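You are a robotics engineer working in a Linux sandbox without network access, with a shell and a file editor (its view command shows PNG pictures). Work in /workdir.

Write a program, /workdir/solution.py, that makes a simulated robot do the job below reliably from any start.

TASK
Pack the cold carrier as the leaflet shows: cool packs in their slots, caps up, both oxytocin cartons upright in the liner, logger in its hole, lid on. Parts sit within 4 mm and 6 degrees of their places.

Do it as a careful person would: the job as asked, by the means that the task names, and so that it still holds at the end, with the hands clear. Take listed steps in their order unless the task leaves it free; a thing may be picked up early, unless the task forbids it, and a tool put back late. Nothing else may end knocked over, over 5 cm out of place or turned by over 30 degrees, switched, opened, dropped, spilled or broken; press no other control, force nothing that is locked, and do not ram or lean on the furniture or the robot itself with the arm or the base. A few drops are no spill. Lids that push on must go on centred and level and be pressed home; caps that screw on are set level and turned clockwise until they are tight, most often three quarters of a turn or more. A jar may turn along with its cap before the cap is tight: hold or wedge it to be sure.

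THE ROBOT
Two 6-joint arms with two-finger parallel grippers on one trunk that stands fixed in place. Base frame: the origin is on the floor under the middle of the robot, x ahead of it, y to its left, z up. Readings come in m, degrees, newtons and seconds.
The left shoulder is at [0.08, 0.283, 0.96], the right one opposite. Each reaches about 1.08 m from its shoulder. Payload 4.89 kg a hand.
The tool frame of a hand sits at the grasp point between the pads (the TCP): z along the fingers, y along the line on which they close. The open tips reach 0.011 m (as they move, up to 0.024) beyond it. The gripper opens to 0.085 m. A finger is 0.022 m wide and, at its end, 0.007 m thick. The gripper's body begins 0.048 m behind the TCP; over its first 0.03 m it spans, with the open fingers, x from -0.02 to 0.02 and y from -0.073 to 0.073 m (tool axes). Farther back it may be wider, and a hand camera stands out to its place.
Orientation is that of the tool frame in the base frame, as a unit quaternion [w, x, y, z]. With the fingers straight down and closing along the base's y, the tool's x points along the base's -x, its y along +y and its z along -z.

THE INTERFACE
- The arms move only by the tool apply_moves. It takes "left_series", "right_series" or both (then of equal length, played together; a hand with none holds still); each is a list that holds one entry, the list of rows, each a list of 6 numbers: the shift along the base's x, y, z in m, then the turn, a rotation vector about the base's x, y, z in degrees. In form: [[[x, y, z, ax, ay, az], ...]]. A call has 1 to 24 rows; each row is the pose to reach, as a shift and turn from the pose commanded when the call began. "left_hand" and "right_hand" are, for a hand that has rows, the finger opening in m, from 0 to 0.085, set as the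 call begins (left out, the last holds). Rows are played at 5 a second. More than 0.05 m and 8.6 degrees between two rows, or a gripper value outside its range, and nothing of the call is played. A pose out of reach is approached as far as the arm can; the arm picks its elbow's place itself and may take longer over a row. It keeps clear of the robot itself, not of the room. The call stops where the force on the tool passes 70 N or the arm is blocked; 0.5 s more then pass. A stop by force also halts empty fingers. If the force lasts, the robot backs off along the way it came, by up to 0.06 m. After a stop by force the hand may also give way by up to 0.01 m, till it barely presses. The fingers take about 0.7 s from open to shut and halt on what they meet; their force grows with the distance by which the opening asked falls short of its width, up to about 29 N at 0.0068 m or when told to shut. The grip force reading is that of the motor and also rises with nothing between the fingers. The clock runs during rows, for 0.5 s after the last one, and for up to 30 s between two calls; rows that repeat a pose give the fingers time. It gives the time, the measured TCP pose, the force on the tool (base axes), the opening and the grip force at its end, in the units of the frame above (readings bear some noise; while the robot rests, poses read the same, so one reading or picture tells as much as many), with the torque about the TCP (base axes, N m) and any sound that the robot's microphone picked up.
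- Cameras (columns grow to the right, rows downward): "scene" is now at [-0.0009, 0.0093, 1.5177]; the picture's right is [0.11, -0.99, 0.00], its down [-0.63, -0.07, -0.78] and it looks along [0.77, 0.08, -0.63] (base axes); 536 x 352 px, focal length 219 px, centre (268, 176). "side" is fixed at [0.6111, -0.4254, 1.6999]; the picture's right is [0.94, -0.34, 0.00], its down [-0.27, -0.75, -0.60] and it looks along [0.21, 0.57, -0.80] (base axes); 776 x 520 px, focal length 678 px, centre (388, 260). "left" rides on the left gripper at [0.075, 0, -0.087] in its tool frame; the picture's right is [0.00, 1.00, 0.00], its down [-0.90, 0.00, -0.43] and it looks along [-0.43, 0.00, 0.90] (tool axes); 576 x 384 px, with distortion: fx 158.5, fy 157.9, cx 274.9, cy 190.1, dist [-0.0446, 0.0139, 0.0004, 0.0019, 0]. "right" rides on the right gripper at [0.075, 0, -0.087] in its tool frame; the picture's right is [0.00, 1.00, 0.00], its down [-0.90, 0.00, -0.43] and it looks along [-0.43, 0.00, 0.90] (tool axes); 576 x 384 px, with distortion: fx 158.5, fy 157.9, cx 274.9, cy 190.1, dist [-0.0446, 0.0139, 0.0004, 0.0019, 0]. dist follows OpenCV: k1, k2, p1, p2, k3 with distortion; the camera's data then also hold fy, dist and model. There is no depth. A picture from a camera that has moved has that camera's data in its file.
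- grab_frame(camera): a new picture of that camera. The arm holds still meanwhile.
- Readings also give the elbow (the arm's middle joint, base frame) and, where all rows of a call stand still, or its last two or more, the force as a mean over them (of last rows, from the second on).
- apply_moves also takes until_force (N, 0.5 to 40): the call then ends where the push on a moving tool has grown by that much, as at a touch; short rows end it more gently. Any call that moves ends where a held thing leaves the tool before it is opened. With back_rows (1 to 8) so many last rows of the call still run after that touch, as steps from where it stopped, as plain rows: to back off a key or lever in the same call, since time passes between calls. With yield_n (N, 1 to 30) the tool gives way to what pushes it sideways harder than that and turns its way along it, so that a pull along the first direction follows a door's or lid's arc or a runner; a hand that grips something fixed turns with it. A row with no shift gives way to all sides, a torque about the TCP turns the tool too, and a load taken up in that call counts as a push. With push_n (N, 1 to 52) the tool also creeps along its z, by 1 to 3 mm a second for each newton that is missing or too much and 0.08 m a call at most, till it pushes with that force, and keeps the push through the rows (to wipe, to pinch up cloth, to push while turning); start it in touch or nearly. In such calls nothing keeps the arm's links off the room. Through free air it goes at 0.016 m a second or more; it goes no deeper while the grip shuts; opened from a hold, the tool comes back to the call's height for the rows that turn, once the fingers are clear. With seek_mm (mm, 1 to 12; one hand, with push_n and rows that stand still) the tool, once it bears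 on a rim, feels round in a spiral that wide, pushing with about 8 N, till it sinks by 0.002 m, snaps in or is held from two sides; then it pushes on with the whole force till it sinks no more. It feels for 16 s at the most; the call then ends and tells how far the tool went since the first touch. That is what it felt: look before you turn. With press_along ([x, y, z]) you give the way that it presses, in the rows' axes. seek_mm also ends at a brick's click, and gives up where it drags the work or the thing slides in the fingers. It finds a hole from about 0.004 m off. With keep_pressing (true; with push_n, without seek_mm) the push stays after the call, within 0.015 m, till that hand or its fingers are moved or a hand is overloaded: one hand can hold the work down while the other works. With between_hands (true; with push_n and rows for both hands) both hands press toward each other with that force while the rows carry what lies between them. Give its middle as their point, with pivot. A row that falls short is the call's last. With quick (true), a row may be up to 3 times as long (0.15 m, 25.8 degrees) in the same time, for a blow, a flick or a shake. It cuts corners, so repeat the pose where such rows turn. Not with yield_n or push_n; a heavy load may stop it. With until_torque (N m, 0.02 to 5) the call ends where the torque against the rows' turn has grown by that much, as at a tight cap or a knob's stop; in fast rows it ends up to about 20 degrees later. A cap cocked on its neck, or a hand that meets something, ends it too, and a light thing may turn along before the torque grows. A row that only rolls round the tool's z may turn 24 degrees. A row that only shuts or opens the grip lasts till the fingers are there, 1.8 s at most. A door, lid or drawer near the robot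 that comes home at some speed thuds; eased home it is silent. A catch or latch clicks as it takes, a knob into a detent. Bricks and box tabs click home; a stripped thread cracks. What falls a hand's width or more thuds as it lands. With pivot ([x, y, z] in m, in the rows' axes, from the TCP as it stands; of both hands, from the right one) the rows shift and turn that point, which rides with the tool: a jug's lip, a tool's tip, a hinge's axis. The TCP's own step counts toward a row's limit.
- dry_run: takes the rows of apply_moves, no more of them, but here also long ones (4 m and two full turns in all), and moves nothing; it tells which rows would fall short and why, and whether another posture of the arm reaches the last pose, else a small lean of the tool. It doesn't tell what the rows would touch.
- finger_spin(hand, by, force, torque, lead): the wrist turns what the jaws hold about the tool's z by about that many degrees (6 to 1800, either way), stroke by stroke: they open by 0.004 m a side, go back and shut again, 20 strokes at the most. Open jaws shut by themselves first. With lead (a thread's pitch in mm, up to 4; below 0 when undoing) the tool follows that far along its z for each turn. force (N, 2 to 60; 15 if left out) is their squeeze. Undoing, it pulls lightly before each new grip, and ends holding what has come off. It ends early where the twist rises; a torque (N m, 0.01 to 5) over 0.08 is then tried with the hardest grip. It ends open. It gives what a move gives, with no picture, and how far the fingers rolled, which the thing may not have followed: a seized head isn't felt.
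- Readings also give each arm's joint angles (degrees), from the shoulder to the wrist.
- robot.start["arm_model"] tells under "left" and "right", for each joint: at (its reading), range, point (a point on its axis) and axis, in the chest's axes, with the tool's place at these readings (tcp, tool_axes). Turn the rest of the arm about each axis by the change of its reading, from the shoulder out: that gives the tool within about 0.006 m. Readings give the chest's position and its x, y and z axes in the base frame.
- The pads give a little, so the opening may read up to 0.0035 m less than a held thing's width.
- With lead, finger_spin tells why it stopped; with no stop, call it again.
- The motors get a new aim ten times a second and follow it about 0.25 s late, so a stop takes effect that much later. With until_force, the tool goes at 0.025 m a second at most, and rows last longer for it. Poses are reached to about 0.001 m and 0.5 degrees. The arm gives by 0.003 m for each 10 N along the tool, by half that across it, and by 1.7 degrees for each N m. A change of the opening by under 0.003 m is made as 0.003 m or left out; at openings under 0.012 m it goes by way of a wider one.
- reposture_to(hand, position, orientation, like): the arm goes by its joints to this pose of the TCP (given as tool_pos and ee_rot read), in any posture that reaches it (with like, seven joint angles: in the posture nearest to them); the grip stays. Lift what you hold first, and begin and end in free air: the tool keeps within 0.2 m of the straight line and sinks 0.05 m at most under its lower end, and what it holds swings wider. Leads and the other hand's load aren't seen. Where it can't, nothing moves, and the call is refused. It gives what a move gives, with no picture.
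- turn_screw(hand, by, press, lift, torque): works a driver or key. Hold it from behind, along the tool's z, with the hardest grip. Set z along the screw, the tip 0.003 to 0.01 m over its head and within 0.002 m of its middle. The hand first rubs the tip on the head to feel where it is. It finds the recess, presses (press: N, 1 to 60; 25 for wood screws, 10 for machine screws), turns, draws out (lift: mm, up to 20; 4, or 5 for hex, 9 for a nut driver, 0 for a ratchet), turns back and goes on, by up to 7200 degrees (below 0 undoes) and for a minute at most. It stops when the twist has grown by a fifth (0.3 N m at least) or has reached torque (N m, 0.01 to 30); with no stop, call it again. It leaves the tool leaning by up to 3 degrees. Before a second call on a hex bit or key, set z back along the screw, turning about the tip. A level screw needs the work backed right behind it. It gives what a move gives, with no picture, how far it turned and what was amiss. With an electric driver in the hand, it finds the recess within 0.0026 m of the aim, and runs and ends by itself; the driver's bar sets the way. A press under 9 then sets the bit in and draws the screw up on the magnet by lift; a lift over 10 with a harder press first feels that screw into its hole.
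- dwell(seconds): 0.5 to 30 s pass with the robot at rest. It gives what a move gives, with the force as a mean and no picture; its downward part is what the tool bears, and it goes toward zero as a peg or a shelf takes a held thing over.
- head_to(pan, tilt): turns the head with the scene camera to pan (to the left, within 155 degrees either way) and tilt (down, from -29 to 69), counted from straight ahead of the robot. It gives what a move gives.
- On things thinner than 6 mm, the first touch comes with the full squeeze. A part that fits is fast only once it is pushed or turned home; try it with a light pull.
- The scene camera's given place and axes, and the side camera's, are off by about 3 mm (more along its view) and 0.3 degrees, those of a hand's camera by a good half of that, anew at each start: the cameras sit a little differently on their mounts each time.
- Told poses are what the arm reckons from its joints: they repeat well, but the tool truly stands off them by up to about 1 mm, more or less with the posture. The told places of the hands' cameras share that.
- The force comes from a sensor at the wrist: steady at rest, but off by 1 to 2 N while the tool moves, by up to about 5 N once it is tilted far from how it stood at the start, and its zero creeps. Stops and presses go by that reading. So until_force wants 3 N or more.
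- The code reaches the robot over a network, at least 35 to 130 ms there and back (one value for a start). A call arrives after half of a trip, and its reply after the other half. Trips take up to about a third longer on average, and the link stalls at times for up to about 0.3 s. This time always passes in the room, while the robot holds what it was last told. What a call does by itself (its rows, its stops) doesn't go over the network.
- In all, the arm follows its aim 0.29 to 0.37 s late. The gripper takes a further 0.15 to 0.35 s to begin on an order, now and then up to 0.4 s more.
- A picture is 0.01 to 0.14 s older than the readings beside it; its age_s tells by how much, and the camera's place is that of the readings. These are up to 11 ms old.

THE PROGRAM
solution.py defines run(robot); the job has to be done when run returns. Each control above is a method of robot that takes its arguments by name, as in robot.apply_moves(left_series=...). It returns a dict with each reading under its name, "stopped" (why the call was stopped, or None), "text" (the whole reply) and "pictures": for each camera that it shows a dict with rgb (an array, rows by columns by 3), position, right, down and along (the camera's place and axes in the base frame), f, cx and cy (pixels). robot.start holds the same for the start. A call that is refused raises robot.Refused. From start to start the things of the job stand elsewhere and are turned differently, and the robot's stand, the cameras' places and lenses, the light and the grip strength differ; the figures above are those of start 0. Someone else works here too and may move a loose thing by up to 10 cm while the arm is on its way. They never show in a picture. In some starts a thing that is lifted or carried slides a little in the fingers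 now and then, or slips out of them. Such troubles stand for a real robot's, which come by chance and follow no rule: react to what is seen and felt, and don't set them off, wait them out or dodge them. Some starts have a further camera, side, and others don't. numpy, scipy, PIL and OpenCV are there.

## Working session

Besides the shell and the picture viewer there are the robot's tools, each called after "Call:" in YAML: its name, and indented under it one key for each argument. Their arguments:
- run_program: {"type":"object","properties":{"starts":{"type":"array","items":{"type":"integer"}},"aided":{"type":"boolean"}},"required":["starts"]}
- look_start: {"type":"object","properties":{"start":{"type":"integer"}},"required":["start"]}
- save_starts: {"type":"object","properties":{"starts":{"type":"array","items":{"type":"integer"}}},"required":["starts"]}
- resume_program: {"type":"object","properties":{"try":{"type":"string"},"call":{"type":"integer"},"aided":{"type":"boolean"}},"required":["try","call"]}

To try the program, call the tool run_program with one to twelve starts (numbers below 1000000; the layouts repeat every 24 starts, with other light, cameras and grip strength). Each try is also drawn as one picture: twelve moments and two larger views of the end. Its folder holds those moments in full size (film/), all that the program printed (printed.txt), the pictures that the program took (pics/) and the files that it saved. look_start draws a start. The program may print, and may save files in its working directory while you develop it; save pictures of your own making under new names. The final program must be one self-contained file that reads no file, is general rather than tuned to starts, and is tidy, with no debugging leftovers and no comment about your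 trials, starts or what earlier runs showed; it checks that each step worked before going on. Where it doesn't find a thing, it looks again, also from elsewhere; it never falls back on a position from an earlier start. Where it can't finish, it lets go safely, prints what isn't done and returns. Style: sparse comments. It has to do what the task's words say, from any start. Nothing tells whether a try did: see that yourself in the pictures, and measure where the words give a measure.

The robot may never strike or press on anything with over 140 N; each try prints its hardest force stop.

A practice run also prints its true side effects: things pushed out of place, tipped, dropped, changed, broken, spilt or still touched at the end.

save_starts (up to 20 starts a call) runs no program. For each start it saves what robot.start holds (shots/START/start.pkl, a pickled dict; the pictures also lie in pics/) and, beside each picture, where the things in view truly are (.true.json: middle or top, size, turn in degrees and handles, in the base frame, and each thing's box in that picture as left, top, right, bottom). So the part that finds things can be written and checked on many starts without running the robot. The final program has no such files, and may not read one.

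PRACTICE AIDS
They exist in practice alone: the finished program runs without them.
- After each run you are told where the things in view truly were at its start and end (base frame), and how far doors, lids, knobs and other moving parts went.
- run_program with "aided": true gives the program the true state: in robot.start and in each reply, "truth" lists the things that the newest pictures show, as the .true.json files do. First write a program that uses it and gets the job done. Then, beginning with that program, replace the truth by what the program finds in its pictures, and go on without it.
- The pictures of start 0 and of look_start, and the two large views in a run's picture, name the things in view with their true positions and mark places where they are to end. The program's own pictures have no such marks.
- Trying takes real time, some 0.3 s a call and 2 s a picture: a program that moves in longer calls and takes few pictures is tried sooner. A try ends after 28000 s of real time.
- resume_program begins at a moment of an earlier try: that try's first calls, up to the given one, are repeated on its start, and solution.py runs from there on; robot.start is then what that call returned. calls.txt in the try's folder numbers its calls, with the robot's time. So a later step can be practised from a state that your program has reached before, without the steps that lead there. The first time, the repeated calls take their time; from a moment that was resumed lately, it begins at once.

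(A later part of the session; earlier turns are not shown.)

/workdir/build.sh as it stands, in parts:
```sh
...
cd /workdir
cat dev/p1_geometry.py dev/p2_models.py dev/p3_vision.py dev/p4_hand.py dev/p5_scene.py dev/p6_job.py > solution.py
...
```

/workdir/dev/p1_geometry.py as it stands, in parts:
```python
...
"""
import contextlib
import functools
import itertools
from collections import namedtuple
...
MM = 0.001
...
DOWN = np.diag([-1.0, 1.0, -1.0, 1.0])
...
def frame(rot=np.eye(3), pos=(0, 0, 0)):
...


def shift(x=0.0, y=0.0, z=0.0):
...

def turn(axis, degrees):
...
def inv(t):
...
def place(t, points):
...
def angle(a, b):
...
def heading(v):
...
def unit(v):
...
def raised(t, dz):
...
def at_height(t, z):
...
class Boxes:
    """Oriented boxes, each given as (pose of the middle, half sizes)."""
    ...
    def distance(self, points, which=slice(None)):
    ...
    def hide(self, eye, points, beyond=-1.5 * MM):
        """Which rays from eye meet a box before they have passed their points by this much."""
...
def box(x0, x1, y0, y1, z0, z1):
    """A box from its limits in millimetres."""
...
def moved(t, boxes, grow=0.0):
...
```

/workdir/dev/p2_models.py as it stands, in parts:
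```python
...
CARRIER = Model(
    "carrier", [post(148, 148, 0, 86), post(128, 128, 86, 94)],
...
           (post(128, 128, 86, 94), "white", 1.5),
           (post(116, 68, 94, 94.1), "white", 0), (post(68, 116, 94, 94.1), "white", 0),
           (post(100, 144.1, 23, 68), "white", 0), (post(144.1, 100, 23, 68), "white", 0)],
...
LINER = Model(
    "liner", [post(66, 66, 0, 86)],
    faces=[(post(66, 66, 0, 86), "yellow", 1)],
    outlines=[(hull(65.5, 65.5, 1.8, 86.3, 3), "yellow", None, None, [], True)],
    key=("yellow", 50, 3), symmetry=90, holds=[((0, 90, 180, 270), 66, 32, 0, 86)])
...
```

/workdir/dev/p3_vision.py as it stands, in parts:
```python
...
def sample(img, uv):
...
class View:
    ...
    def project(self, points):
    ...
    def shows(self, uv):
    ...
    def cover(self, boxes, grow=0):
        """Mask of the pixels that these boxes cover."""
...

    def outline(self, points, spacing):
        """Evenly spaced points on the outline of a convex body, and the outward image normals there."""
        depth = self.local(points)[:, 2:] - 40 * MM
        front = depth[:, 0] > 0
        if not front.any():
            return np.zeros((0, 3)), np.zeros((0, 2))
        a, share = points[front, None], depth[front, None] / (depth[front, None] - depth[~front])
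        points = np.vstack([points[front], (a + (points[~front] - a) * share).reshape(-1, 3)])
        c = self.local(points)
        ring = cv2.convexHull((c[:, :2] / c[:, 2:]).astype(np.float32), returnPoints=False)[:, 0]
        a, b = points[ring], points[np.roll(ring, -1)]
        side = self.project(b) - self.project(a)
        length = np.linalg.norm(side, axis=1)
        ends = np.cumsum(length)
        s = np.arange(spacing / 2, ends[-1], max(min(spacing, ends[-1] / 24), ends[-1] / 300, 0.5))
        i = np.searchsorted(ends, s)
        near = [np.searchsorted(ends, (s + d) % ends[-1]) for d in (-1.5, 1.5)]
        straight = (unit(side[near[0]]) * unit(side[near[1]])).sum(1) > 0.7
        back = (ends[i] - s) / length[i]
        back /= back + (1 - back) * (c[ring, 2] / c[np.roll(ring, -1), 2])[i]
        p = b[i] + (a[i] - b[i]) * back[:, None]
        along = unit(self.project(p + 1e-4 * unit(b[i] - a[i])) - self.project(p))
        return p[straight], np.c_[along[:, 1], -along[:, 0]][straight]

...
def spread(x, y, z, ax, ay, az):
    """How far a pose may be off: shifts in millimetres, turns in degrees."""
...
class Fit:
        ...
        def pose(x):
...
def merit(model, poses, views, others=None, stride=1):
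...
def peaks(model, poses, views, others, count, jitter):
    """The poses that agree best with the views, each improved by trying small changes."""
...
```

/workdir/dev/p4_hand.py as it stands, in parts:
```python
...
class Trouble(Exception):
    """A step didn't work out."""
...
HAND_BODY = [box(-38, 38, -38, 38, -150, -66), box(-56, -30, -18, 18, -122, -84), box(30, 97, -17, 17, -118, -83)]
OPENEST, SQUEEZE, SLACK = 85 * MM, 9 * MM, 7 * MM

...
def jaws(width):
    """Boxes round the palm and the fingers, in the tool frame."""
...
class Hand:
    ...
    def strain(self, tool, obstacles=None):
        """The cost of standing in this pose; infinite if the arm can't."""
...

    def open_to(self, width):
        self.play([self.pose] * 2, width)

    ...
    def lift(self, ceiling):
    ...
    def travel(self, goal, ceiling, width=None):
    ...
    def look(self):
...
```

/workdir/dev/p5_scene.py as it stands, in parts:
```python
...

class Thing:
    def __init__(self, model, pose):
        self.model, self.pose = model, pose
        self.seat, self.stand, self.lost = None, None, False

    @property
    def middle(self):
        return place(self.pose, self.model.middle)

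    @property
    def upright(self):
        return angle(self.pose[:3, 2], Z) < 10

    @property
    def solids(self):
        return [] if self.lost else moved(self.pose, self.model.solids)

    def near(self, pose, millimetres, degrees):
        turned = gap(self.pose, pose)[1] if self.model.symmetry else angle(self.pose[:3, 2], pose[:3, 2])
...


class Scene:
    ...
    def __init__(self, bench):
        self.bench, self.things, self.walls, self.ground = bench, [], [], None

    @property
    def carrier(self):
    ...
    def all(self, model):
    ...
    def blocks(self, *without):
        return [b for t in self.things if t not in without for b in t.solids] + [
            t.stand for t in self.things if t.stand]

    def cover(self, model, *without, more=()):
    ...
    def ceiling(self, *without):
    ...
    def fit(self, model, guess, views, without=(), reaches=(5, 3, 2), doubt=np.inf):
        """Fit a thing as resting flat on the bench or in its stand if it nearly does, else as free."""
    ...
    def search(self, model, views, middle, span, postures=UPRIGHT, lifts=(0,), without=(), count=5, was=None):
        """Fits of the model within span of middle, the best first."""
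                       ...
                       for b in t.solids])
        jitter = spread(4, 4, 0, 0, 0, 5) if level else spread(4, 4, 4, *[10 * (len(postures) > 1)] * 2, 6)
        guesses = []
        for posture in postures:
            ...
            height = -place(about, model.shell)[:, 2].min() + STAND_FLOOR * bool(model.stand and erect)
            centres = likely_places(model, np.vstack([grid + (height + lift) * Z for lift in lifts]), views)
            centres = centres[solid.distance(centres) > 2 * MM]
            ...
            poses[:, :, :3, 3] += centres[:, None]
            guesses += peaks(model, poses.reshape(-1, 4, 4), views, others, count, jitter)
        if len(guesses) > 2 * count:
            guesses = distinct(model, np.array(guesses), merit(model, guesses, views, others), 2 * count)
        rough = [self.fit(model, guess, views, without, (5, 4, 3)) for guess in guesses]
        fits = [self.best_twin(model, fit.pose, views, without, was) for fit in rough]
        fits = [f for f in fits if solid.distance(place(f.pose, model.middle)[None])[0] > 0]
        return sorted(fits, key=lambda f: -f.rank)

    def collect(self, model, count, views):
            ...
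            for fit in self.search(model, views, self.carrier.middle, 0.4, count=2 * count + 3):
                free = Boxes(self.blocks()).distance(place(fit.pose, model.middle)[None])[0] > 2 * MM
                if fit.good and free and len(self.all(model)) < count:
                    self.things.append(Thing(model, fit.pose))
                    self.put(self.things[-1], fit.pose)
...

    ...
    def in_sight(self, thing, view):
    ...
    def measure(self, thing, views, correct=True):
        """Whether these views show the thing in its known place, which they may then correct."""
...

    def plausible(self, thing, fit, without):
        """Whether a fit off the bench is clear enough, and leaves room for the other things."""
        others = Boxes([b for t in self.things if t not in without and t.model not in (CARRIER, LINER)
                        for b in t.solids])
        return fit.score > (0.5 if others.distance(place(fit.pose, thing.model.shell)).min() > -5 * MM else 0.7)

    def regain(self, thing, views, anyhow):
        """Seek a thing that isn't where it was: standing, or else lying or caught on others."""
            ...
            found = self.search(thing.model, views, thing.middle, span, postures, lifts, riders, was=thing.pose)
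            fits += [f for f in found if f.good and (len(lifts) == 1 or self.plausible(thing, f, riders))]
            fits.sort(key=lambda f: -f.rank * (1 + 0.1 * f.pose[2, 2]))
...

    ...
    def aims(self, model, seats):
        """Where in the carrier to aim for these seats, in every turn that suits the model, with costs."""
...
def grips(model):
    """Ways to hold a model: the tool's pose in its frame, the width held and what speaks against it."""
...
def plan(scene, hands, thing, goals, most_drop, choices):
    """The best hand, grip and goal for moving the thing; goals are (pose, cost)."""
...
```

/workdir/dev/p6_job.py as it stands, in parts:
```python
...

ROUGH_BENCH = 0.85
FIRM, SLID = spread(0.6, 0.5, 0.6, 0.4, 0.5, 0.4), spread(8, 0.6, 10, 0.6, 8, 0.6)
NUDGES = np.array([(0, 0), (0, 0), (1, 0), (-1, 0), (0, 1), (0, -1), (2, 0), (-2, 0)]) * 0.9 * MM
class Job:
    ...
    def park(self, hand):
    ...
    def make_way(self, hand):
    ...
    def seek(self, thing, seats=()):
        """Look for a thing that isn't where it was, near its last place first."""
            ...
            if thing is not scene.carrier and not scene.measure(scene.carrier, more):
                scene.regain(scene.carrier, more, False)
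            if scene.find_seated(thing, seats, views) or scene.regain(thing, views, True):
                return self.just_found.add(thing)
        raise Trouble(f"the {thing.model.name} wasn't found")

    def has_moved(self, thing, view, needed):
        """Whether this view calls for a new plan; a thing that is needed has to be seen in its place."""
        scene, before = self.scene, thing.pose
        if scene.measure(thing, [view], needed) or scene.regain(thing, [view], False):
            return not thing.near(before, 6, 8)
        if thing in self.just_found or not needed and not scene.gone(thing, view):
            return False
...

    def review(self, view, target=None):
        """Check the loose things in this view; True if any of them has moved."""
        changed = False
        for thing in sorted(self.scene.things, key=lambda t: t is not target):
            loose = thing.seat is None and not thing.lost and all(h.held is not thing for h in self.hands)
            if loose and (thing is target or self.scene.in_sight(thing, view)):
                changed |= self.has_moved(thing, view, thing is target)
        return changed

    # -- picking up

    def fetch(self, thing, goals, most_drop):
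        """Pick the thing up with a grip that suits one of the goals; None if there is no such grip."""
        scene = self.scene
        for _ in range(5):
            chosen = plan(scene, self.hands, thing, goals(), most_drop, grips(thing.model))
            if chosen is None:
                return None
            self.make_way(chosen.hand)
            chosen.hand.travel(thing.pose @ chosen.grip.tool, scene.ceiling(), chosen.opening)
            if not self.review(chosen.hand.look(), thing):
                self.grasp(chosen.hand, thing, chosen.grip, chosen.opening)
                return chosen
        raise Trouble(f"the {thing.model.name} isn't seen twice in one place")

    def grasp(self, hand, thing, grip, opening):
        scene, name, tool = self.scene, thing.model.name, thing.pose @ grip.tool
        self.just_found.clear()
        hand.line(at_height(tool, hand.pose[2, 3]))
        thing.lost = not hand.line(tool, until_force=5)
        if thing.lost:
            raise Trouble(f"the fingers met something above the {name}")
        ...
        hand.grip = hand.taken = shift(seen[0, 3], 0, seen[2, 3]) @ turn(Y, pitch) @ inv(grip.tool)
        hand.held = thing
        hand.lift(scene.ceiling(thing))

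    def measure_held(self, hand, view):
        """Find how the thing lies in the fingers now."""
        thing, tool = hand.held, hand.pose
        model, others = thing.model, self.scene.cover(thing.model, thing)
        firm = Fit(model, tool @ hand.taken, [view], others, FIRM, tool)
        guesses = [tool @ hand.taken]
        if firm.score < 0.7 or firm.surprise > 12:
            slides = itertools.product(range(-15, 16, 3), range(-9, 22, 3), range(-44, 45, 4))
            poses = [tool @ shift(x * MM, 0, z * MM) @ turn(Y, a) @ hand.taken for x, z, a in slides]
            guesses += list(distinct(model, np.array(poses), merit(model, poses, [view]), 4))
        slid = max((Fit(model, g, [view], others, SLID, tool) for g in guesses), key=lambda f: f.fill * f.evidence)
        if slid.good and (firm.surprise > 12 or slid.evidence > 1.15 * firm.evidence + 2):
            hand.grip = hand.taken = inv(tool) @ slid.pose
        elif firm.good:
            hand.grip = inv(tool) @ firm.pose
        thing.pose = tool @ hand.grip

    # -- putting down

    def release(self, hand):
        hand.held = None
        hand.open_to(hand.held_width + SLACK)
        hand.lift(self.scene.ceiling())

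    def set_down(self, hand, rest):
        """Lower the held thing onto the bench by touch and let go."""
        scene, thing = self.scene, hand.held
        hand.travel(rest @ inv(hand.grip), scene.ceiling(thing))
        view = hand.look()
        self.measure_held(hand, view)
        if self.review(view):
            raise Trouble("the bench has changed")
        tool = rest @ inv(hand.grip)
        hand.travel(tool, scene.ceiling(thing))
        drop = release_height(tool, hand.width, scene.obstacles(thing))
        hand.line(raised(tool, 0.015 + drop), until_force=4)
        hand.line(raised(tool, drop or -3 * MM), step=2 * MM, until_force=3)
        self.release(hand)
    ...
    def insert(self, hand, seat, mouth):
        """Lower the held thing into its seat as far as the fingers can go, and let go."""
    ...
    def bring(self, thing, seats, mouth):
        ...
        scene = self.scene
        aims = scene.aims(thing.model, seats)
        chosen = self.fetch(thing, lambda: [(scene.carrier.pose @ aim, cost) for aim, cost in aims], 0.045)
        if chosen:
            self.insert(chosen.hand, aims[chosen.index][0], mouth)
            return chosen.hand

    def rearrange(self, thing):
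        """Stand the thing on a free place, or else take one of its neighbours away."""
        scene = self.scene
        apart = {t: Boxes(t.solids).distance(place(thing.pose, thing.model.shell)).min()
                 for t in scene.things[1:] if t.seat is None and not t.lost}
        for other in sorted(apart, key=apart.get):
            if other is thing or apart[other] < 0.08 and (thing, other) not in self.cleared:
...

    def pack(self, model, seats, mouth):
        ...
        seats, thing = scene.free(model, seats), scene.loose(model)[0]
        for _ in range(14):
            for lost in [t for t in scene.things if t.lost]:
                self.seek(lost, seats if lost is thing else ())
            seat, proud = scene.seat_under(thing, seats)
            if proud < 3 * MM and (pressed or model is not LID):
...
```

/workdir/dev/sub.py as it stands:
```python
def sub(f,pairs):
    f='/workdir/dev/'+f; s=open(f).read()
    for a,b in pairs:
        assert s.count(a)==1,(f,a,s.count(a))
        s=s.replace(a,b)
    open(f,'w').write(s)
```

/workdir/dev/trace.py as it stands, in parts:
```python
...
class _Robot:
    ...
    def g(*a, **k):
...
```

```bash
cd /workdir && cat > /tmp/e.py <<'E'
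import sys; sys.path.insert(0,'/workdir/dev')
from sub import sub
sub('p1_geometry.py',[('import contextlib\n','import contextlib\nimport copy\n')])
sub('p3_vision.py',[
('''    def outline(self, points, spacing):
''','''    def without(self, boxes):
        view = copy.copy(self)
        view.blind = np.maximum(self.blind, self.cover(boxes, 1))
        return view

    def outline(self, points, spacing):
''')])
sub('p4_hand.py',[
('''OPENEST, SQUEEZE, SLACK''','''WRIST = box(-55, 55, -55, 55, -330, -150)
OPENEST, SQUEEZE, SLACK'''),
('''    def open_to(self, width):
''','''    def back_off(self):
        self.line(self.pose @ shift(z=-0.1))

    def open_to(self, width):
'''),
])
sub('p5_scene.py',[
('''        self.bench, self.things, self.walls, self.ground = bench, [], [], None
''','''        self.bench, self.things, self.walls, self.other_hand, self.ground = bench, [], [], [], None
'''),
('''        return [b for t in self.things if t not in without for b in t.solids] + [
            t.stand for t in self.things if t.stand]
''','''        stands = [t.stand for t in self.things if t.stand]
        return [b for t in self.things if t not in without for b in t.solids] + stands + self.other_hand
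'''),
('''        jitter = spread(4, 4, 0, 0, 0, 5) if level''','''        known = [b for t in self.all(model) if t not in without for b in t.solids]
        fresh = [view.without(known) for view in views]
        jitter = spread(4, 4, 0, 0, 0, 5) if level'''),
('''np.vstack([grid + (height + lift) * Z for lift in lifts]), views)''','''np.vstack([grid + (height + lift) * Z for lift in lifts]), fresh)'''),
('''peaks(model, poses.reshape(-1, 4, 4), views, others, count, jitter)''','''peaks(model, poses.reshape(-1, 4, 4), fresh, others, count, jitter)'''),
('''merit(model, guesses, views, others), 2 * count)''','''merit(model, guesses, fresh, others), 2 * count)'''),
('''        fits = [f for f in fits if solid.distance(place(f.pose, model.middle)[None])[0] > 0]
        return sorted(fits, key=lambda f: -f.rank)
''','''        return sorted((f for f in fits if not clash(model, f.pose, solid)), key=lambda f: -f.rank)
'''),
('''                free = Boxes(self.blocks()).distance(place(fit.pose, model.middle)[None])[0] > 2 * MM
                if fit.good and free and len(self.all(model)) < count:
''','''                taken = Boxes([b for t in self.things for b in t.solids])
                if fit.good and not clash(model, fit.pose, taken) and len(self.all(model)) < count:
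'''),
('''class Thing:
''','''def clash(model, pose, boxes):
    """Whether the model in this pose would stand deep in one of the boxes."""
    return boxes.distance(place(pose, np.vstack([model.shell, model.middle]))).min() < -7 * MM


class Thing:
'''),
('''    def plausible(self, thing, fit, without):
        """Whether a fit off the bench is clear enough, and leaves room for the other things."""
        others = Boxes([b for t in self.things if t not in without and t.model not in (CARRIER, LINER)
                        for b in t.solids])
        return fit.score > (0.5 if others.distance(place(fit.pose, thing.model.shell)).min() > -5 * MM else 0.7)

''','''    def upended(self, thing, view):
        """Turn a liner's pose end for end if the view shows its shaded mouth, or its even base, at the wrong end."""
        line = np.linspace(-30 * MM, 30 * MM, 13)
        for mouth in (0, 1) if thing.model is LINER else ():
            face = place(thing.pose, np.array([(x, y, mouth * LINER.size[2]) for x in line for y in line]))
            uv = view.project(face)
            seen = view.shows(uv) & ~self.cover(LINER, thing).wide.hide(view.eye, face)
            if unit(view.eye - face.mean(0)) @ thing.pose[:3, 2] * (2 * mouth - 1) > 0.45 and seen.mean() > 0.6:
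                dim, bright = np.percentile(sample(view.img.sum(2), uv[seen]), [10, 90])
                if (dim < 0.55 * bright) != mouth:
                    thing.pose = thing.pose @ shift(z=LINER.size[2]) @ turn(X, 180)
                    return True
        return False

'''),
('''(len(lifts) == 1 or self.plausible(thing, f, riders))]''','''(len(lifts) == 1 or f.score > 0.5)]'''),
])
sub('p6_job.py',[
('''                scene.regain(scene.carrier, more, False)
''','''                scene.regain(scene.carrier, more, False)
            for other in self.loose()[1:]:
                other.lost = all([scene.gone(other, v) for v in more if scene.in_sight(other, v)] or [False])
'''),
('''    def has_moved(self, thing, view, needed):
''','''    def loose(self):
        """The carrier and the things that stand about in known places."""
        held = [hand.held for hand in self.hands]
        return [t for t in self.scene.things if t.seat is None and not t.lost and t not in held]

    def has_moved(self, thing, view, needed):
'''),
('''            return not thing.near(before, 6, 8)
        if thing in self.just_found or''','''            tumbled = needed and (thing in self.just_found or not thing.upright)
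            return tumbled and scene.upended(thing, view) or not thing.near(before, 6, 8)
        if thing in self.just_found or'''),
('''        for thing in sorted(self.scene.things, key=lambda t: t is not target):
            loose = thing.seat is None and not thing.lost and all(h.held is not thing for h in self.hands)
            if loose and (thing is target or self.scene.in_sight(thing, view)):
                changed |= self.has_moved(thing, view, thing is target)
        return changed
''','''        for thing in sorted(self.loose(), key=lambda t: t is not target):
            if not thing.lost and (thing is target or self.scene.in_sight(thing, view)):
                changed |= self.has_moved(thing, view, thing is target)
        return changed
'''),
('''            for other in self.loose()[1:]:
                other.lost = all([scene.gone(other, v) for v in more if scene.in_sight(other, v)] or [False])
''','''            for other in self.loose():
                gone = [scene.gone(other, view) for view in more if scene.in_sight(other, view)]
                other.lost = other is not scene.carrier and len(gone) > 1 and all(gone)
'''),
('''    def fetch(self, thing, goals, most_drop):
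        """Pick the thing up with a grip that suits one of the goals; None if there is no such grip."""
        scene = self.scene
        for _ in range(5):
            chosen = plan(scene, self.hands, thing, goals(), most_drop, grips(thing.model))
            if chosen is None:
                return None
            self.make_way(chosen.hand)
            chosen.hand.travel(thing.pose @ chosen.grip.tool, scene.ceiling(), chosen.opening)
            if not self.review(chosen.hand.look(), thing):
                self.grasp(chosen.hand, thing, chosen.grip, chosen.opening)
                return chosen
        raise Trouble(f"the {thing.model.name} isn't seen twice in one place")

    def grasp(self, hand, thing, grip, opening):
        scene, name, tool = self.scene, thing.model.name, thing.pose @ grip.tool
        self.just_found.clear()
        hand.line(at_height(tool, hand.pose[2, 3]))
        thing.lost = not hand.line(tool, until_force=5)
''','''    def fetch(self, thing, goals, most_drop, choices=None):
        """Pick the thing up with a grip that suits one of the goals; None if there is no such grip."""
        scene = self.scene
        for _ in range(5):
            if any(t.lost for t in scene.things):
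                raise Trouble("something isn't in its place")
            chosen = plan(scene, self.hands, thing, goals(), most_drop, choices or grips(thing.model))
            if chosen is None:
                return None
            hand = chosen.hand
            self.make_way(hand)
            hand.travel(thing.pose @ chosen.grip.tool, scene.ceiling(), chosen.opening)
            if not self.review(hand.look(), thing):
                hand.line(at_height(thing.pose @ chosen.grip.tool, hand.pose[2, 3]))
                self.grasp(hand, thing, chosen.grip, chosen.opening)
                hand.lift(scene.ceiling(thing))
                return chosen
        raise Trouble(f"the {thing.model.name} isn't seen twice in one place")

    def grasp(self, hand, thing, grip, opening):
        scene, name = self.scene, thing.model.name
        self.just_found.clear()
        thing.lost = not hand.line(thing.pose @ grip.tool, until_force=5)
'''),
('''        hand.held = thing
        hand.lift(scene.ceiling(thing))
''','''        hand.held = thing

    def meeting(self, giver, taker, goals):
        """Where the giver is to hold its load out, and the plan by which the taker moves it on."""
        scene, thing, across = self.scene, giver.held, unit(taker.base - giver.base)
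        spot = frame(pos=np.r_[(giver.base + taker.base)[:2] / 2 + (0.5, 0), scene.bench + 0.25])
        tools = [spot @ turn(Z, heading(across + ahead * X)) @ turn(Y, -lean) @ turn(Z, spin) @ DOWN
                 for ahead in (0, 0.5) for lean in (0, 25, 40, 55) for spin in range(0, 360, 30)]
        tools.sort(key=lambda t: angle((t @ giver.grip)[:3, 2], unit(Z + 0.6 * across)) + 5 * giver.strain(t))
        for tool in tools[:10]:
            if giver.strain(tool) < np.inf:
                thing.pose = tool @ giver.grip
                scene.other_hand = moved(tool, [WRIST] + HAND_BODY + jaws(giver.width), 3 * MM)
                chosen = plan(scene, [taker], thing, goals, MOST_DROP, grips(thing.model))
                if chosen:
                    return tool, chosen
        raise Trouble(f"the {thing.model.name} can't be passed across")

    def pass_across(self, giver, goals):
        """Let the other hand take the held thing by a grip that suits one of the goals."""
        scene, thing = self.scene, giver.held
        taker = next(hand for hand in self.hands if hand is not giver)
        self.make_way(giver)
        self.park(giver)
        self.measure_held(giver, giver.look())
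        try:
            tool, chosen = self.meeting(giver, taker, goals)
            giver.travel(tool, scene.ceiling(thing))
            taker.travel(thing.pose @ chosen.grip.tool @ shift(z=-0.1), scene.ceiling(thing), chosen.opening)
            view = taker.look()
            if not scene.measure(thing, [view]) and scene.gone(thing, view) or scene.upended(thing, view):
                giver.grip = giver.taken = inv(giver.pose) @ thing.pose
                raise Trouble(f"the {thing.model.name} isn't held as planned")
            try:
                self.grasp(taker, thing, chosen.grip, chosen.opening)
            except Trouble:
                thing.lost = False
                taker.back_off()
                raise
            giver.held = None
            giver.open_to(giver.held_width + 2 * SLACK)
            giver.back_off()
            return chosen
        finally:
            scene.other_hand = []
'''),
('''        aims = scene.aims(thing.model, seats)
        chosen = self.fetch(thing, lambda: [(scene.carrier.pose @ aim, cost) for aim, cost in aims], 0.045)
        if chosen:
''','''        aims = scene.aims(thing.model, seats)
        by_foot = [g for g in grips(thing.model) if g.tool[2, 3] < 0.45 * thing.model.size[2]]

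        def goals():
            return [(scene.carrier.pose @ aim, cost) for aim, cost in aims]

        chosen = self.fetch(thing, goals, MOST_DROP)
        if not chosen and by_foot and not thing.upright:
            chosen = self.fetch(thing, lambda: [(raised(thing.pose, 0.1), 0)], np.inf, by_foot)
            chosen = chosen and self.pass_across(chosen.hand, goals())
        if chosen:
'''),
('''ROUGH_BENCH = 0.85
''','''ROUGH_BENCH, MOST_DROP = 0.85, 45 * MM
'''),
('''        apart = {t: Boxes(t.solids).distance(place(thing.pose, thing.model.shell)).min()
                 for t in scene.things[1:] if t.seat is None and not t.lost}
''','''        apart = {t: Boxes(t.solids).distance(place(thing.pose, thing.model.shell)).min()
                 for t in self.loose() if t is not scene.carrier}
'''),
('''        for _ in range(14):
            for lost in [t for t in scene.things if t.lost]:
                self.seek(lost, seats if lost is thing else ())
''','''        for _ in range(20):
            while lost := [t for t in [thing] + scene.things if t.lost]:
                self.seek(lost[0], seats if lost[0] is thing else ())
'''),
])
E
python /tmp/e.py; grep -n "def seek" -A22 dev/p6_job.py
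```

```text
118:    def seek(self, thing, seats=()):
119-        """Look for a thing that isn't where it was, near its last place first."""
120-        scene, views = self.scene, []
121-        thing.lost = True
122-        near = [view for distance, spin in ((0.28, 0), (0.24, 85), (0.24, -85))
123-                for view in self.tour(thing.middle, [(0, 0)], distance, spin, 0)]
124-        for more in itertools.chain([near], self.sweeps()):
125-            views = views[-3:] + more
126-            if thing is not scene.carrier and not scene.measure(scene.carrier, more):
127-                scene.regain(scene.carrier, more, False)
128-            for other in self.loose():
129-                gone = [scene.gone(other, view) for view in more if scene.in_sight(other, view)]
130-                other.lost = other is not scene.carrier and len(gone) > 1 and all(gone)
131-            if scene.find_seated(thing, seats, views) or scene.regain(thing, views, True):
132-                return self.just_found.add(thing)
133-        raise Trouble(f"the {thing.model.name} wasn't found")
134-
135-    def loose(self):
136-        """The carrier and the things that stand about in known places."""
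137-        held = [hand.held for hand in self.hands]
138-        return [t for t in self.scene.things if t.seat is None and not t.lost and t not in held]
139-
140-    def has_moved(self, thing, view, needed):
```

```bash
cd /workdir && ls dev && wc -l dev/p*.py && cat build.sh && cat dev/p1_geometry.py dev/p2_models.py
```

```text
base0.py
bundle.py
dbg.py
dims.py
p1_geometry.py
p2_models.py
p3_vision.py
p4_hand.py
p5_scene.py
p6_job.py
sub.py
tcal.py
tcol.py
tcond.py
tplan.py
trace.py
tseat.py
tsup.py
vt.py
  203 dev/p1_geometry.py
   99 dev/p2_models.py
  300 dev/p3_vision.py
  206 dev/p4_hand.py
  329 dev/p5_scene.py
  463 dev/p6_job.py
 1600 total
#!/bin/bash
# build.sh [dev [verbose]]
cd /workdir
cat dev/p1_geometry.py dev/p2_models.py dev/p3_vision.py dev/p4_hand.py dev/p5_scene.py dev/p6_job.py > solution.py
if [ "$1" = dev ]; then cat dev/trace.py >> solution.py; echo "VERBOSE, DROPS = ${2:-0}, ${3:-0}" >> solution.py; fi
python -m py_compile solution.py && wc -l solution.py
"""Pack the cold carrier: cool packs, liner, cartons, logger, lid.

Each hand camera is calibrated on the carrier. Parts are found by colour and located by
fitting their outlines; grips are chosen for reach and clearance; each part is measured
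again in the fingers, lowered by touch and checked in its seat.
"""
import contextlib
import copy
import functools
import itertools
from collections import namedtuple

import cv2
import numpy as np
from scipy.spatial.transform import Rotation

MM = 0.001
X, Y, Z = np.eye(3)
DOWN = np.diag([-1.0, 1.0, -1.0, 1.0])


# ---------------------------------------------------------------- poses

def frame(rot=np.eye(3), pos=(0, 0, 0)):
    t = np.eye(4)
    t[:3, :3], t[:3, 3] = rot, pos
    return t


def shift(x=0.0, y=0.0, z=0.0):
    return frame(pos=(x, y, z))


def turn(axis, degrees):
    return twist(np.r_[0, 0, 0, np.asarray(axis) * np.radians(degrees)])


def twist(v):
    return frame(cv2.Rodrigues(np.array(v[3:], float))[0], v[:3])


def inv(t):
    return frame(t[:3, :3].T, -t[:3, :3].T @ t[:3, 3])


def place(t, points):
    return points @ t[:3, :3].T + t[:3, 3]


def rotvec(rot):
    return Rotation.from_matrix(rot[:3, :3]).as_rotvec()


def angle(a, b):
    return np.degrees(np.arccos(np.clip(np.dot(a, b), -1, 1)))


def heading(v):
    return np.degrees(np.arctan2(v[1], v[0]))


def unit(v):
    return v / np.maximum(np.linalg.norm(v, axis=-1, keepdims=True), 1e-12)


def raised(t, dz):
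    return shift(z=dz) @ t


def at_height(t, z):
    return raised(t, z - t[2, 3])


def gap(a, b):
    """Distance and angle between two poses."""
    return np.linalg.norm(a[:3, 3] - b[:3, 3]), np.degrees(np.linalg.norm(rotvec(inv(a) @ b)))


def close(a, b, millimetres, degrees):
    distance, turned = gap(a, b)
    return distance < millimetres * MM and turned < degrees


def between(a, b, axis=Z, laps=0, bow=np.zeros(3), step=0.04):
    """Poses from a to b: axis swings the short way while the pose spins about it."""
    change = b @ inv(a)
    end = change[:3, :3] @ axis
    swing = unit(np.cross(axis, end)) * np.radians(angle(axis, end))
    spin = rotvec(twist(np.r_[0, 0, 0, -swing]) @ change) @ axis + 2 * np.pi * laps
    way = b[:3, 3] - a[:3, 3]
    rows = max((np.linalg.norm(way) + np.pi * np.linalg.norm(bow)) / step,
               np.degrees(np.linalg.norm(swing) + abs(spin)) / 8, 1)
    return [frame((twist(np.r_[0, 0, 0, s * swing]) @ twist(np.r_[0, 0, 0, s * spin * axis]) @ a)[:3, :3],
                  a[:3, 3] + s * way + np.sin(np.pi * s) * bow)
            for s in np.linspace(0, 1, int(np.ceil(rows)) + 1)[1:]]


class Boxes:
    """Oriented boxes, each given as (pose of the middle, half sizes)."""

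    def __init__(self, boxes):
        self.rot = np.array([t[:3, :3] for t, _ in boxes]).reshape(-1, 3, 3)
        self.mid = np.array([t[:3, 3] for t, _ in boxes]).reshape(-1, 3)
        self.half = np.array([h for _, h in boxes]).reshape(-1, 3)
        extent = (np.abs(self.rot) @ self.half[..., None])[..., 0]
        self.low, self.high = self.mid - extent, self.mid + extent

    def local(self, points, which=slice(None)):
        return (points[None] - self.mid[which, None]) @ self.rot[which]

    def distance(self, points, which=slice(None)):
        d = np.abs(self.local(points, which)) - self.half[which, None]
        outside = np.sqrt((np.maximum(d, 0) ** 2).sum(2))
        return (outside + np.minimum(d.max(2), 0)).min(0, initial=1.0)

    def crossing(self, starts, steps, which=slice(None), grow=0.0):
        """Where each line enters and leaves each box."""
        start, step, half = self.local(starts, which), steps[None] @ self.rot[which], self.half[which, None] + grow
        step = np.where(np.abs(step) < 1e-9, 1e-9, step)
        a, b = (-half - start) / step, (half - start) / step
        return np.minimum(a, b).max(2), np.maximum(a, b).min(2)

    def hide(self, eye, points, beyond=-1.5 * MM):
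        """Which rays from eye meet a box before they have passed their points by this much."""
        rays = points - eye
        enter, leave = self.crossing(eye[None], unit(rays))
        return ((enter < leave) & (enter > 0) & (enter < np.linalg.norm(rays, axis=1) + beyond)).any(0)

    def near(self, points, margin):
        """The points and boxes that may come within the margin of each other, or one under the other."""
        which = np.ones(len(self.mid), bool)
        for _ in range(2):
            if len(points):
                which &= (self.high + margin > points.min(0)).all(1)
                which &= (self.low - margin < points.max(0))[:, :2].all(1)
                points = points[points[:, 2] < self.high[which, 2].max(initial=0) + margin]
        return points, which

    def room(self, points, most=10 * MM):
        return self.distance(*self.near(points, most)).min(initial=most)

    def rise(self, points, margin):
        """How far the points have to go up to clear every box by the margin."""
        points, which = self.near(points, margin)
        enter, leave = self.crossing(points, Z[None], which, margin)
        return leave[enter < leave].max(initial=0.0)


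def box(x0, x1, y0, y1, z0, z1):
    """A box from its limits in millimetres."""
    lo, hi = np.array([x0, y0, z0]) * MM, np.array([x1, y1, z1]) * MM
    return frame(pos=(lo + hi) / 2), np.abs(hi - lo) / 2


def post(sx, sy, z0, z1):
    return box(-sx / 2, sx / 2, -sy / 2, sy / 2, z0, z1)


def moved(t, boxes, grow=0.0):
    return [(t @ m, h + grow) for m, h in boxes]


def skin(block, pitch):
    """Points on the faces of a box, with their normals and the area each stands for."""
    t, half = block
    points, normals, areas = [], [], []
    for k in range(3):
        i, j = (k + 1) % 3, (k + 2) % 3
        ni, nj = (max(1, int(np.ceil(2 * half[a] / pitch))) for a in (i, j))
        for side, u, v in itertools.product((-1, 1), range(ni), range(nj)):
            p = np.zeros(3)
            p[[i, j, k]] = (2 * u + 1) / ni - 1, (2 * v + 1) / nj - 1, side
            points.append(p * half)
            normals.append(side * t[:3, k])
            areas.append(4 * half[i] * half[j] / (ni * nj))
    return place(t, np.array(points)), np.array(normals), np.array(areas)


def shell(block, pitch):
    """Points on the faces, edges and corners of a box."""
    t, half = block
    axes = [np.linspace(-1, 1, int(np.ceil(2 * h / pitch)) + 1) for h in half]
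    grid = np.stack(np.meshgrid(*axes), -1).reshape(-1, 3)
    return place(t, grid[np.abs(grid).max(1) > 0.999] * half)


def hull(sx, sy, z0, z1, corner=0.0, edge=0.0, at=(0, 0)):
    """Vertices of a box with rounded upright corners and rounded top and bottom edges (mm)."""
    quarter = np.radians(np.linspace(0, 90, 7 if corner else 1))
    rings = np.radians(np.linspace(0, 90, 4 if edge else 1))
    points = []
    for a, b, qx, qy in itertools.product(quarter, rings, (-1, 1), (-1, 1)):
        r = corner - edge + edge * np.cos(b)
        x = at[0] + qx * (sx / 2 - corner + r * np.cos(a))
        y = at[1] + qy * (sy / 2 - corner + r * np.sin(a))
        rise = edge * (1 - np.sin(b))
        points += [(x, y, z0 + rise), (x, y, z1 - rise)]
    return np.array(points) * MM


def rod(diameter, z0, z1, edge=0.0, at=(0, 0)):
    return hull(diameter, diameter, z0, z1, diameter / 2, edge, at)

# ---------------------------------------------------------------- the things

SAMPLES = 160


class Model:
    """One kind of thing, about the middle of its foot; sizes are in millimetres.

    faces: (box, colour, weight); a later box is painted over an earlier one.
    outlines: (convex points, colour inside, colour outside, way it faces, boxes that hide it, sure).
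    key: (colour, height, radius) within which that colour shows from any side.
    symmetry: the turn after which it is the same again; twins: turns at which its outline is.
    holds: (turns of the jaws, width, half breadth and height range of the gripped faces).
    """

    def __init__(self, name, solids, faces, outlines, key, symmetry, twins=(0,), holds=(), stand=None):
        self.name, self.solids, self.holds, self.stand = name, solids, holds, stand
        self.symmetry, self.twins = symmetry, twins
        self.outlines = [(*o[:4], Boxes(o[4]), o[5]) for o in outlines]
        self.colour, self.key_height, self.key_radius = key[0], key[1] * MM, key[2] * MM
        self.shell = np.vstack([shell(b, 10 * MM) for b in solids])
        self.size = np.ptp(self.shell, axis=0)
        self.middle = np.array([0, 0, self.size[2] / 2])
        self.corners = np.array([(x, y, 2) for x in (-1, 1) for y in (-1, 1)]) * self.size / 2
        rows = []
        for n, (block, _, weight) in enumerate(faces):
            points, normals, areas = skin(block, 3.1 * MM)
            over = Boxes([f[0] for f in faces[n + 1:]]).distance(points) < 0.3 * MM
            within = Boxes([f[0] for f in faces[:n]]).distance(points + 0.2 * MM * normals) < 0
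            rows.append(np.c_[points, normals, areas * weight, np.full(len(areas), n)][~over & ~within])
        rows = np.random.default_rng(0).permutation(np.vstack(rows))
        rows = rows[np.lexsort((np.round(rows[:, 2] / self.size[2] * 5), *rows[:, 3:6].T, rows[:, 7]))]
        self.area = rows[:, 6].sum()
        rows = rows[np.searchsorted(np.cumsum(rows[:, 6]), (np.arange(SAMPLES) + 0.5) / SAMPLES * self.area)]
        self.points, self.normals = rows[:, :3], rows[:, 3:6]
        self.colours = np.array([faces[int(n)][1] for n in rows[:, 7]])


HOLE = (48.6, -48.6)
CARRIER = Model(
    "carrier", [post(148, 148, 0, 86), post(128, 128, 86, 94)],
    faces=[(post(144, 144, 0, 86), "blue", 0.5), (post(143, 143, 86, 86.1), "near blue", 3),
           (post(128, 128, 86, 94), "white", 1.5),
           (post(116, 68, 94, 94.1), "white", 0), (post(68, 116, 94, 94.1), "white", 0),
           (post(100, 144.1, 23, 68), "white", 0), (post(144.1, 100, 23, 68), "white", 0)],
    outlines=[(hull(128.9, 128.9, 86, 93.6, 2.2), "white", "blue", None, [post(144, 144, 0, 85)], True),
              (hull(147.6, 147.6, 0.9, 86.5, 8.2, 0.7), "blue", None, None, [post(128, 128, 86, 94)], True),
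              (hull(101.6, 0, 22.7, 69, at=(0, -74)), "white", "blue", -Y, [], False),
              (rod(19.5, 94, 94, at=HOLE), "dark", "white", Z, [], False)],
    key=("blue", 86, 72), symmetry=360, twins=(0, 90, 180, 270))
PACK = Model(
    "cool pack", [post(64, 20, 0, 98), post(13.6, 9, 98, 106), post(9, 13.6, 98, 106)],
    faces=[(post(62, 19, 0, 97), "teal", 1), (post(11, 11, 97, 106), "white", 3)],
    outlines=[(hull(63.6, 19.8, 0, 98.4, 4.2, 4.2), "teal", None, None, [post(18, 18, 98, 107)], True),
              (rod(14.1, 98, 106, 1), "white", "teal", None, [post(60, 17, 0, 97)], False)],
    key=("teal", 60, 3), symmetry=180, stand=post(80, 52, -4, 20),
    holds=[((90, 270), 64, 8, 3, 96), ((0, 180), 20, 29, 3, 96)])
LINER = Model(
    "liner", [post(66, 66, 0, 86)],
    faces=[(post(66, 66, 0, 86), "yellow", 1)],
    outlines=[(hull(65.5, 65.5, 1.8, 86.3, 3), "yellow", None, None, [], True)],
    key=("yellow", 50, 3), symmetry=90, holds=[((0, 90, 180, 270), 66, 32, 0, 86)])
CARTON = Model(
    "carton", [post(57, 28, 0, 100)],
    faces=[(post(57, 28, 0, 45.5), "white", 0.4), (post(57, 28, 45.5, 100), "purple", 1),
           (post(57, 28, 100, 100.1), "purple", 0.5), (box(-28.5, 28.5, -14, 0, 100, 100.2), "white", 0.5)],
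    outlines=[(hull(56.3, 27.5, 44.7, 100), "purple", None, None, [box(-32, 32, -17, 0, 97, 103)], True),
              (hull(59, 14.7, 100, 100, at=(0, -7.45)), "white", "purple", Z, [], False),
              (hull(57.5, 27.6, -0.5, 45.5), "white", None, None, [post(59, 30, 43, 100)], False)],
    key=("purple", 73, 8), symmetry=360, twins=(0, 180),
    holds=[((90, 270), 57, 14, 0, 100), ((0, 180), 28, 28, 0, 100)])
LOGGER = Model(
    "logger", [post(17.6, 17.6, 0, 84)],
    faces=[(post(13, 13, 0, 26), "orange", 1), (post(13, 13, 26, 59), "white", 0),
           (post(13, 13, 59, 64.5), "orange", 1), (post(13, 13, 64.5, 84), "dark", 1)],
    outlines=[(rod(17.6, 0, 64.5), "orange", None, None, [post(21, 21, 62, 84), post(21, 21, 27, 59)], True),
              (rod(17.5, 65.6, 83.4, 0.8), "dark", None, None, [], True)],
    key=("orange", 45, 20), symmetry=0, stand=post(40, 40, -4, 14),
    holds=[(range(0, 360, 30), 17.6, 5, 0, 82)])
LID = Model(
    "lid", [post(148, 148, 0, 47), post(70, 16, 47, 72)],
    faces=[(post(144, 144, 0, 47), "blue", 1), (post(66, 14, 47, 72), "white", 3)],
    outlines=[(hull(147.3, 147.3, 0.4, 47.7, 8, 0.7), "blue", None, None, [post(72, 20, 48, 73)], True),
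              (hull(70.5, 17.1, 45, 72.4, 5, 5), "white", "blue", None, [post(140, 140, 0, 50)], False)],
    key=("blue", 35, 25), symmetry=180, holds=[((90, 270), 70, 6, 48, 70), ((0, 180), 16, 30, 48, 70)])


def seat(x, y, z, yaw=0):
    return shift(x * MM, y * MM, z * MM) @ turn(Z, yaw)


# In the leaflet's order: the kind, its seats in the carrier, and the height of the seats' mouths.
STEPS = [(PACK, [seat(0, 47, 14), seat(47, 0, 14, 90), seat(-47, 0, 14, 90), seat(0, -47, 14)], 94 * MM),
         (LINER, [seat(0, 0, 14)], 94 * MM),
         (CARTON, [seat(0, 15, 18), seat(0, -15, 18)], 118 * MM),
         (LOGGER, [seat(*HOLE, 34)], 94 * MM),
         (LID, [seat(0, 0, 86)], 94 * MM)]
```

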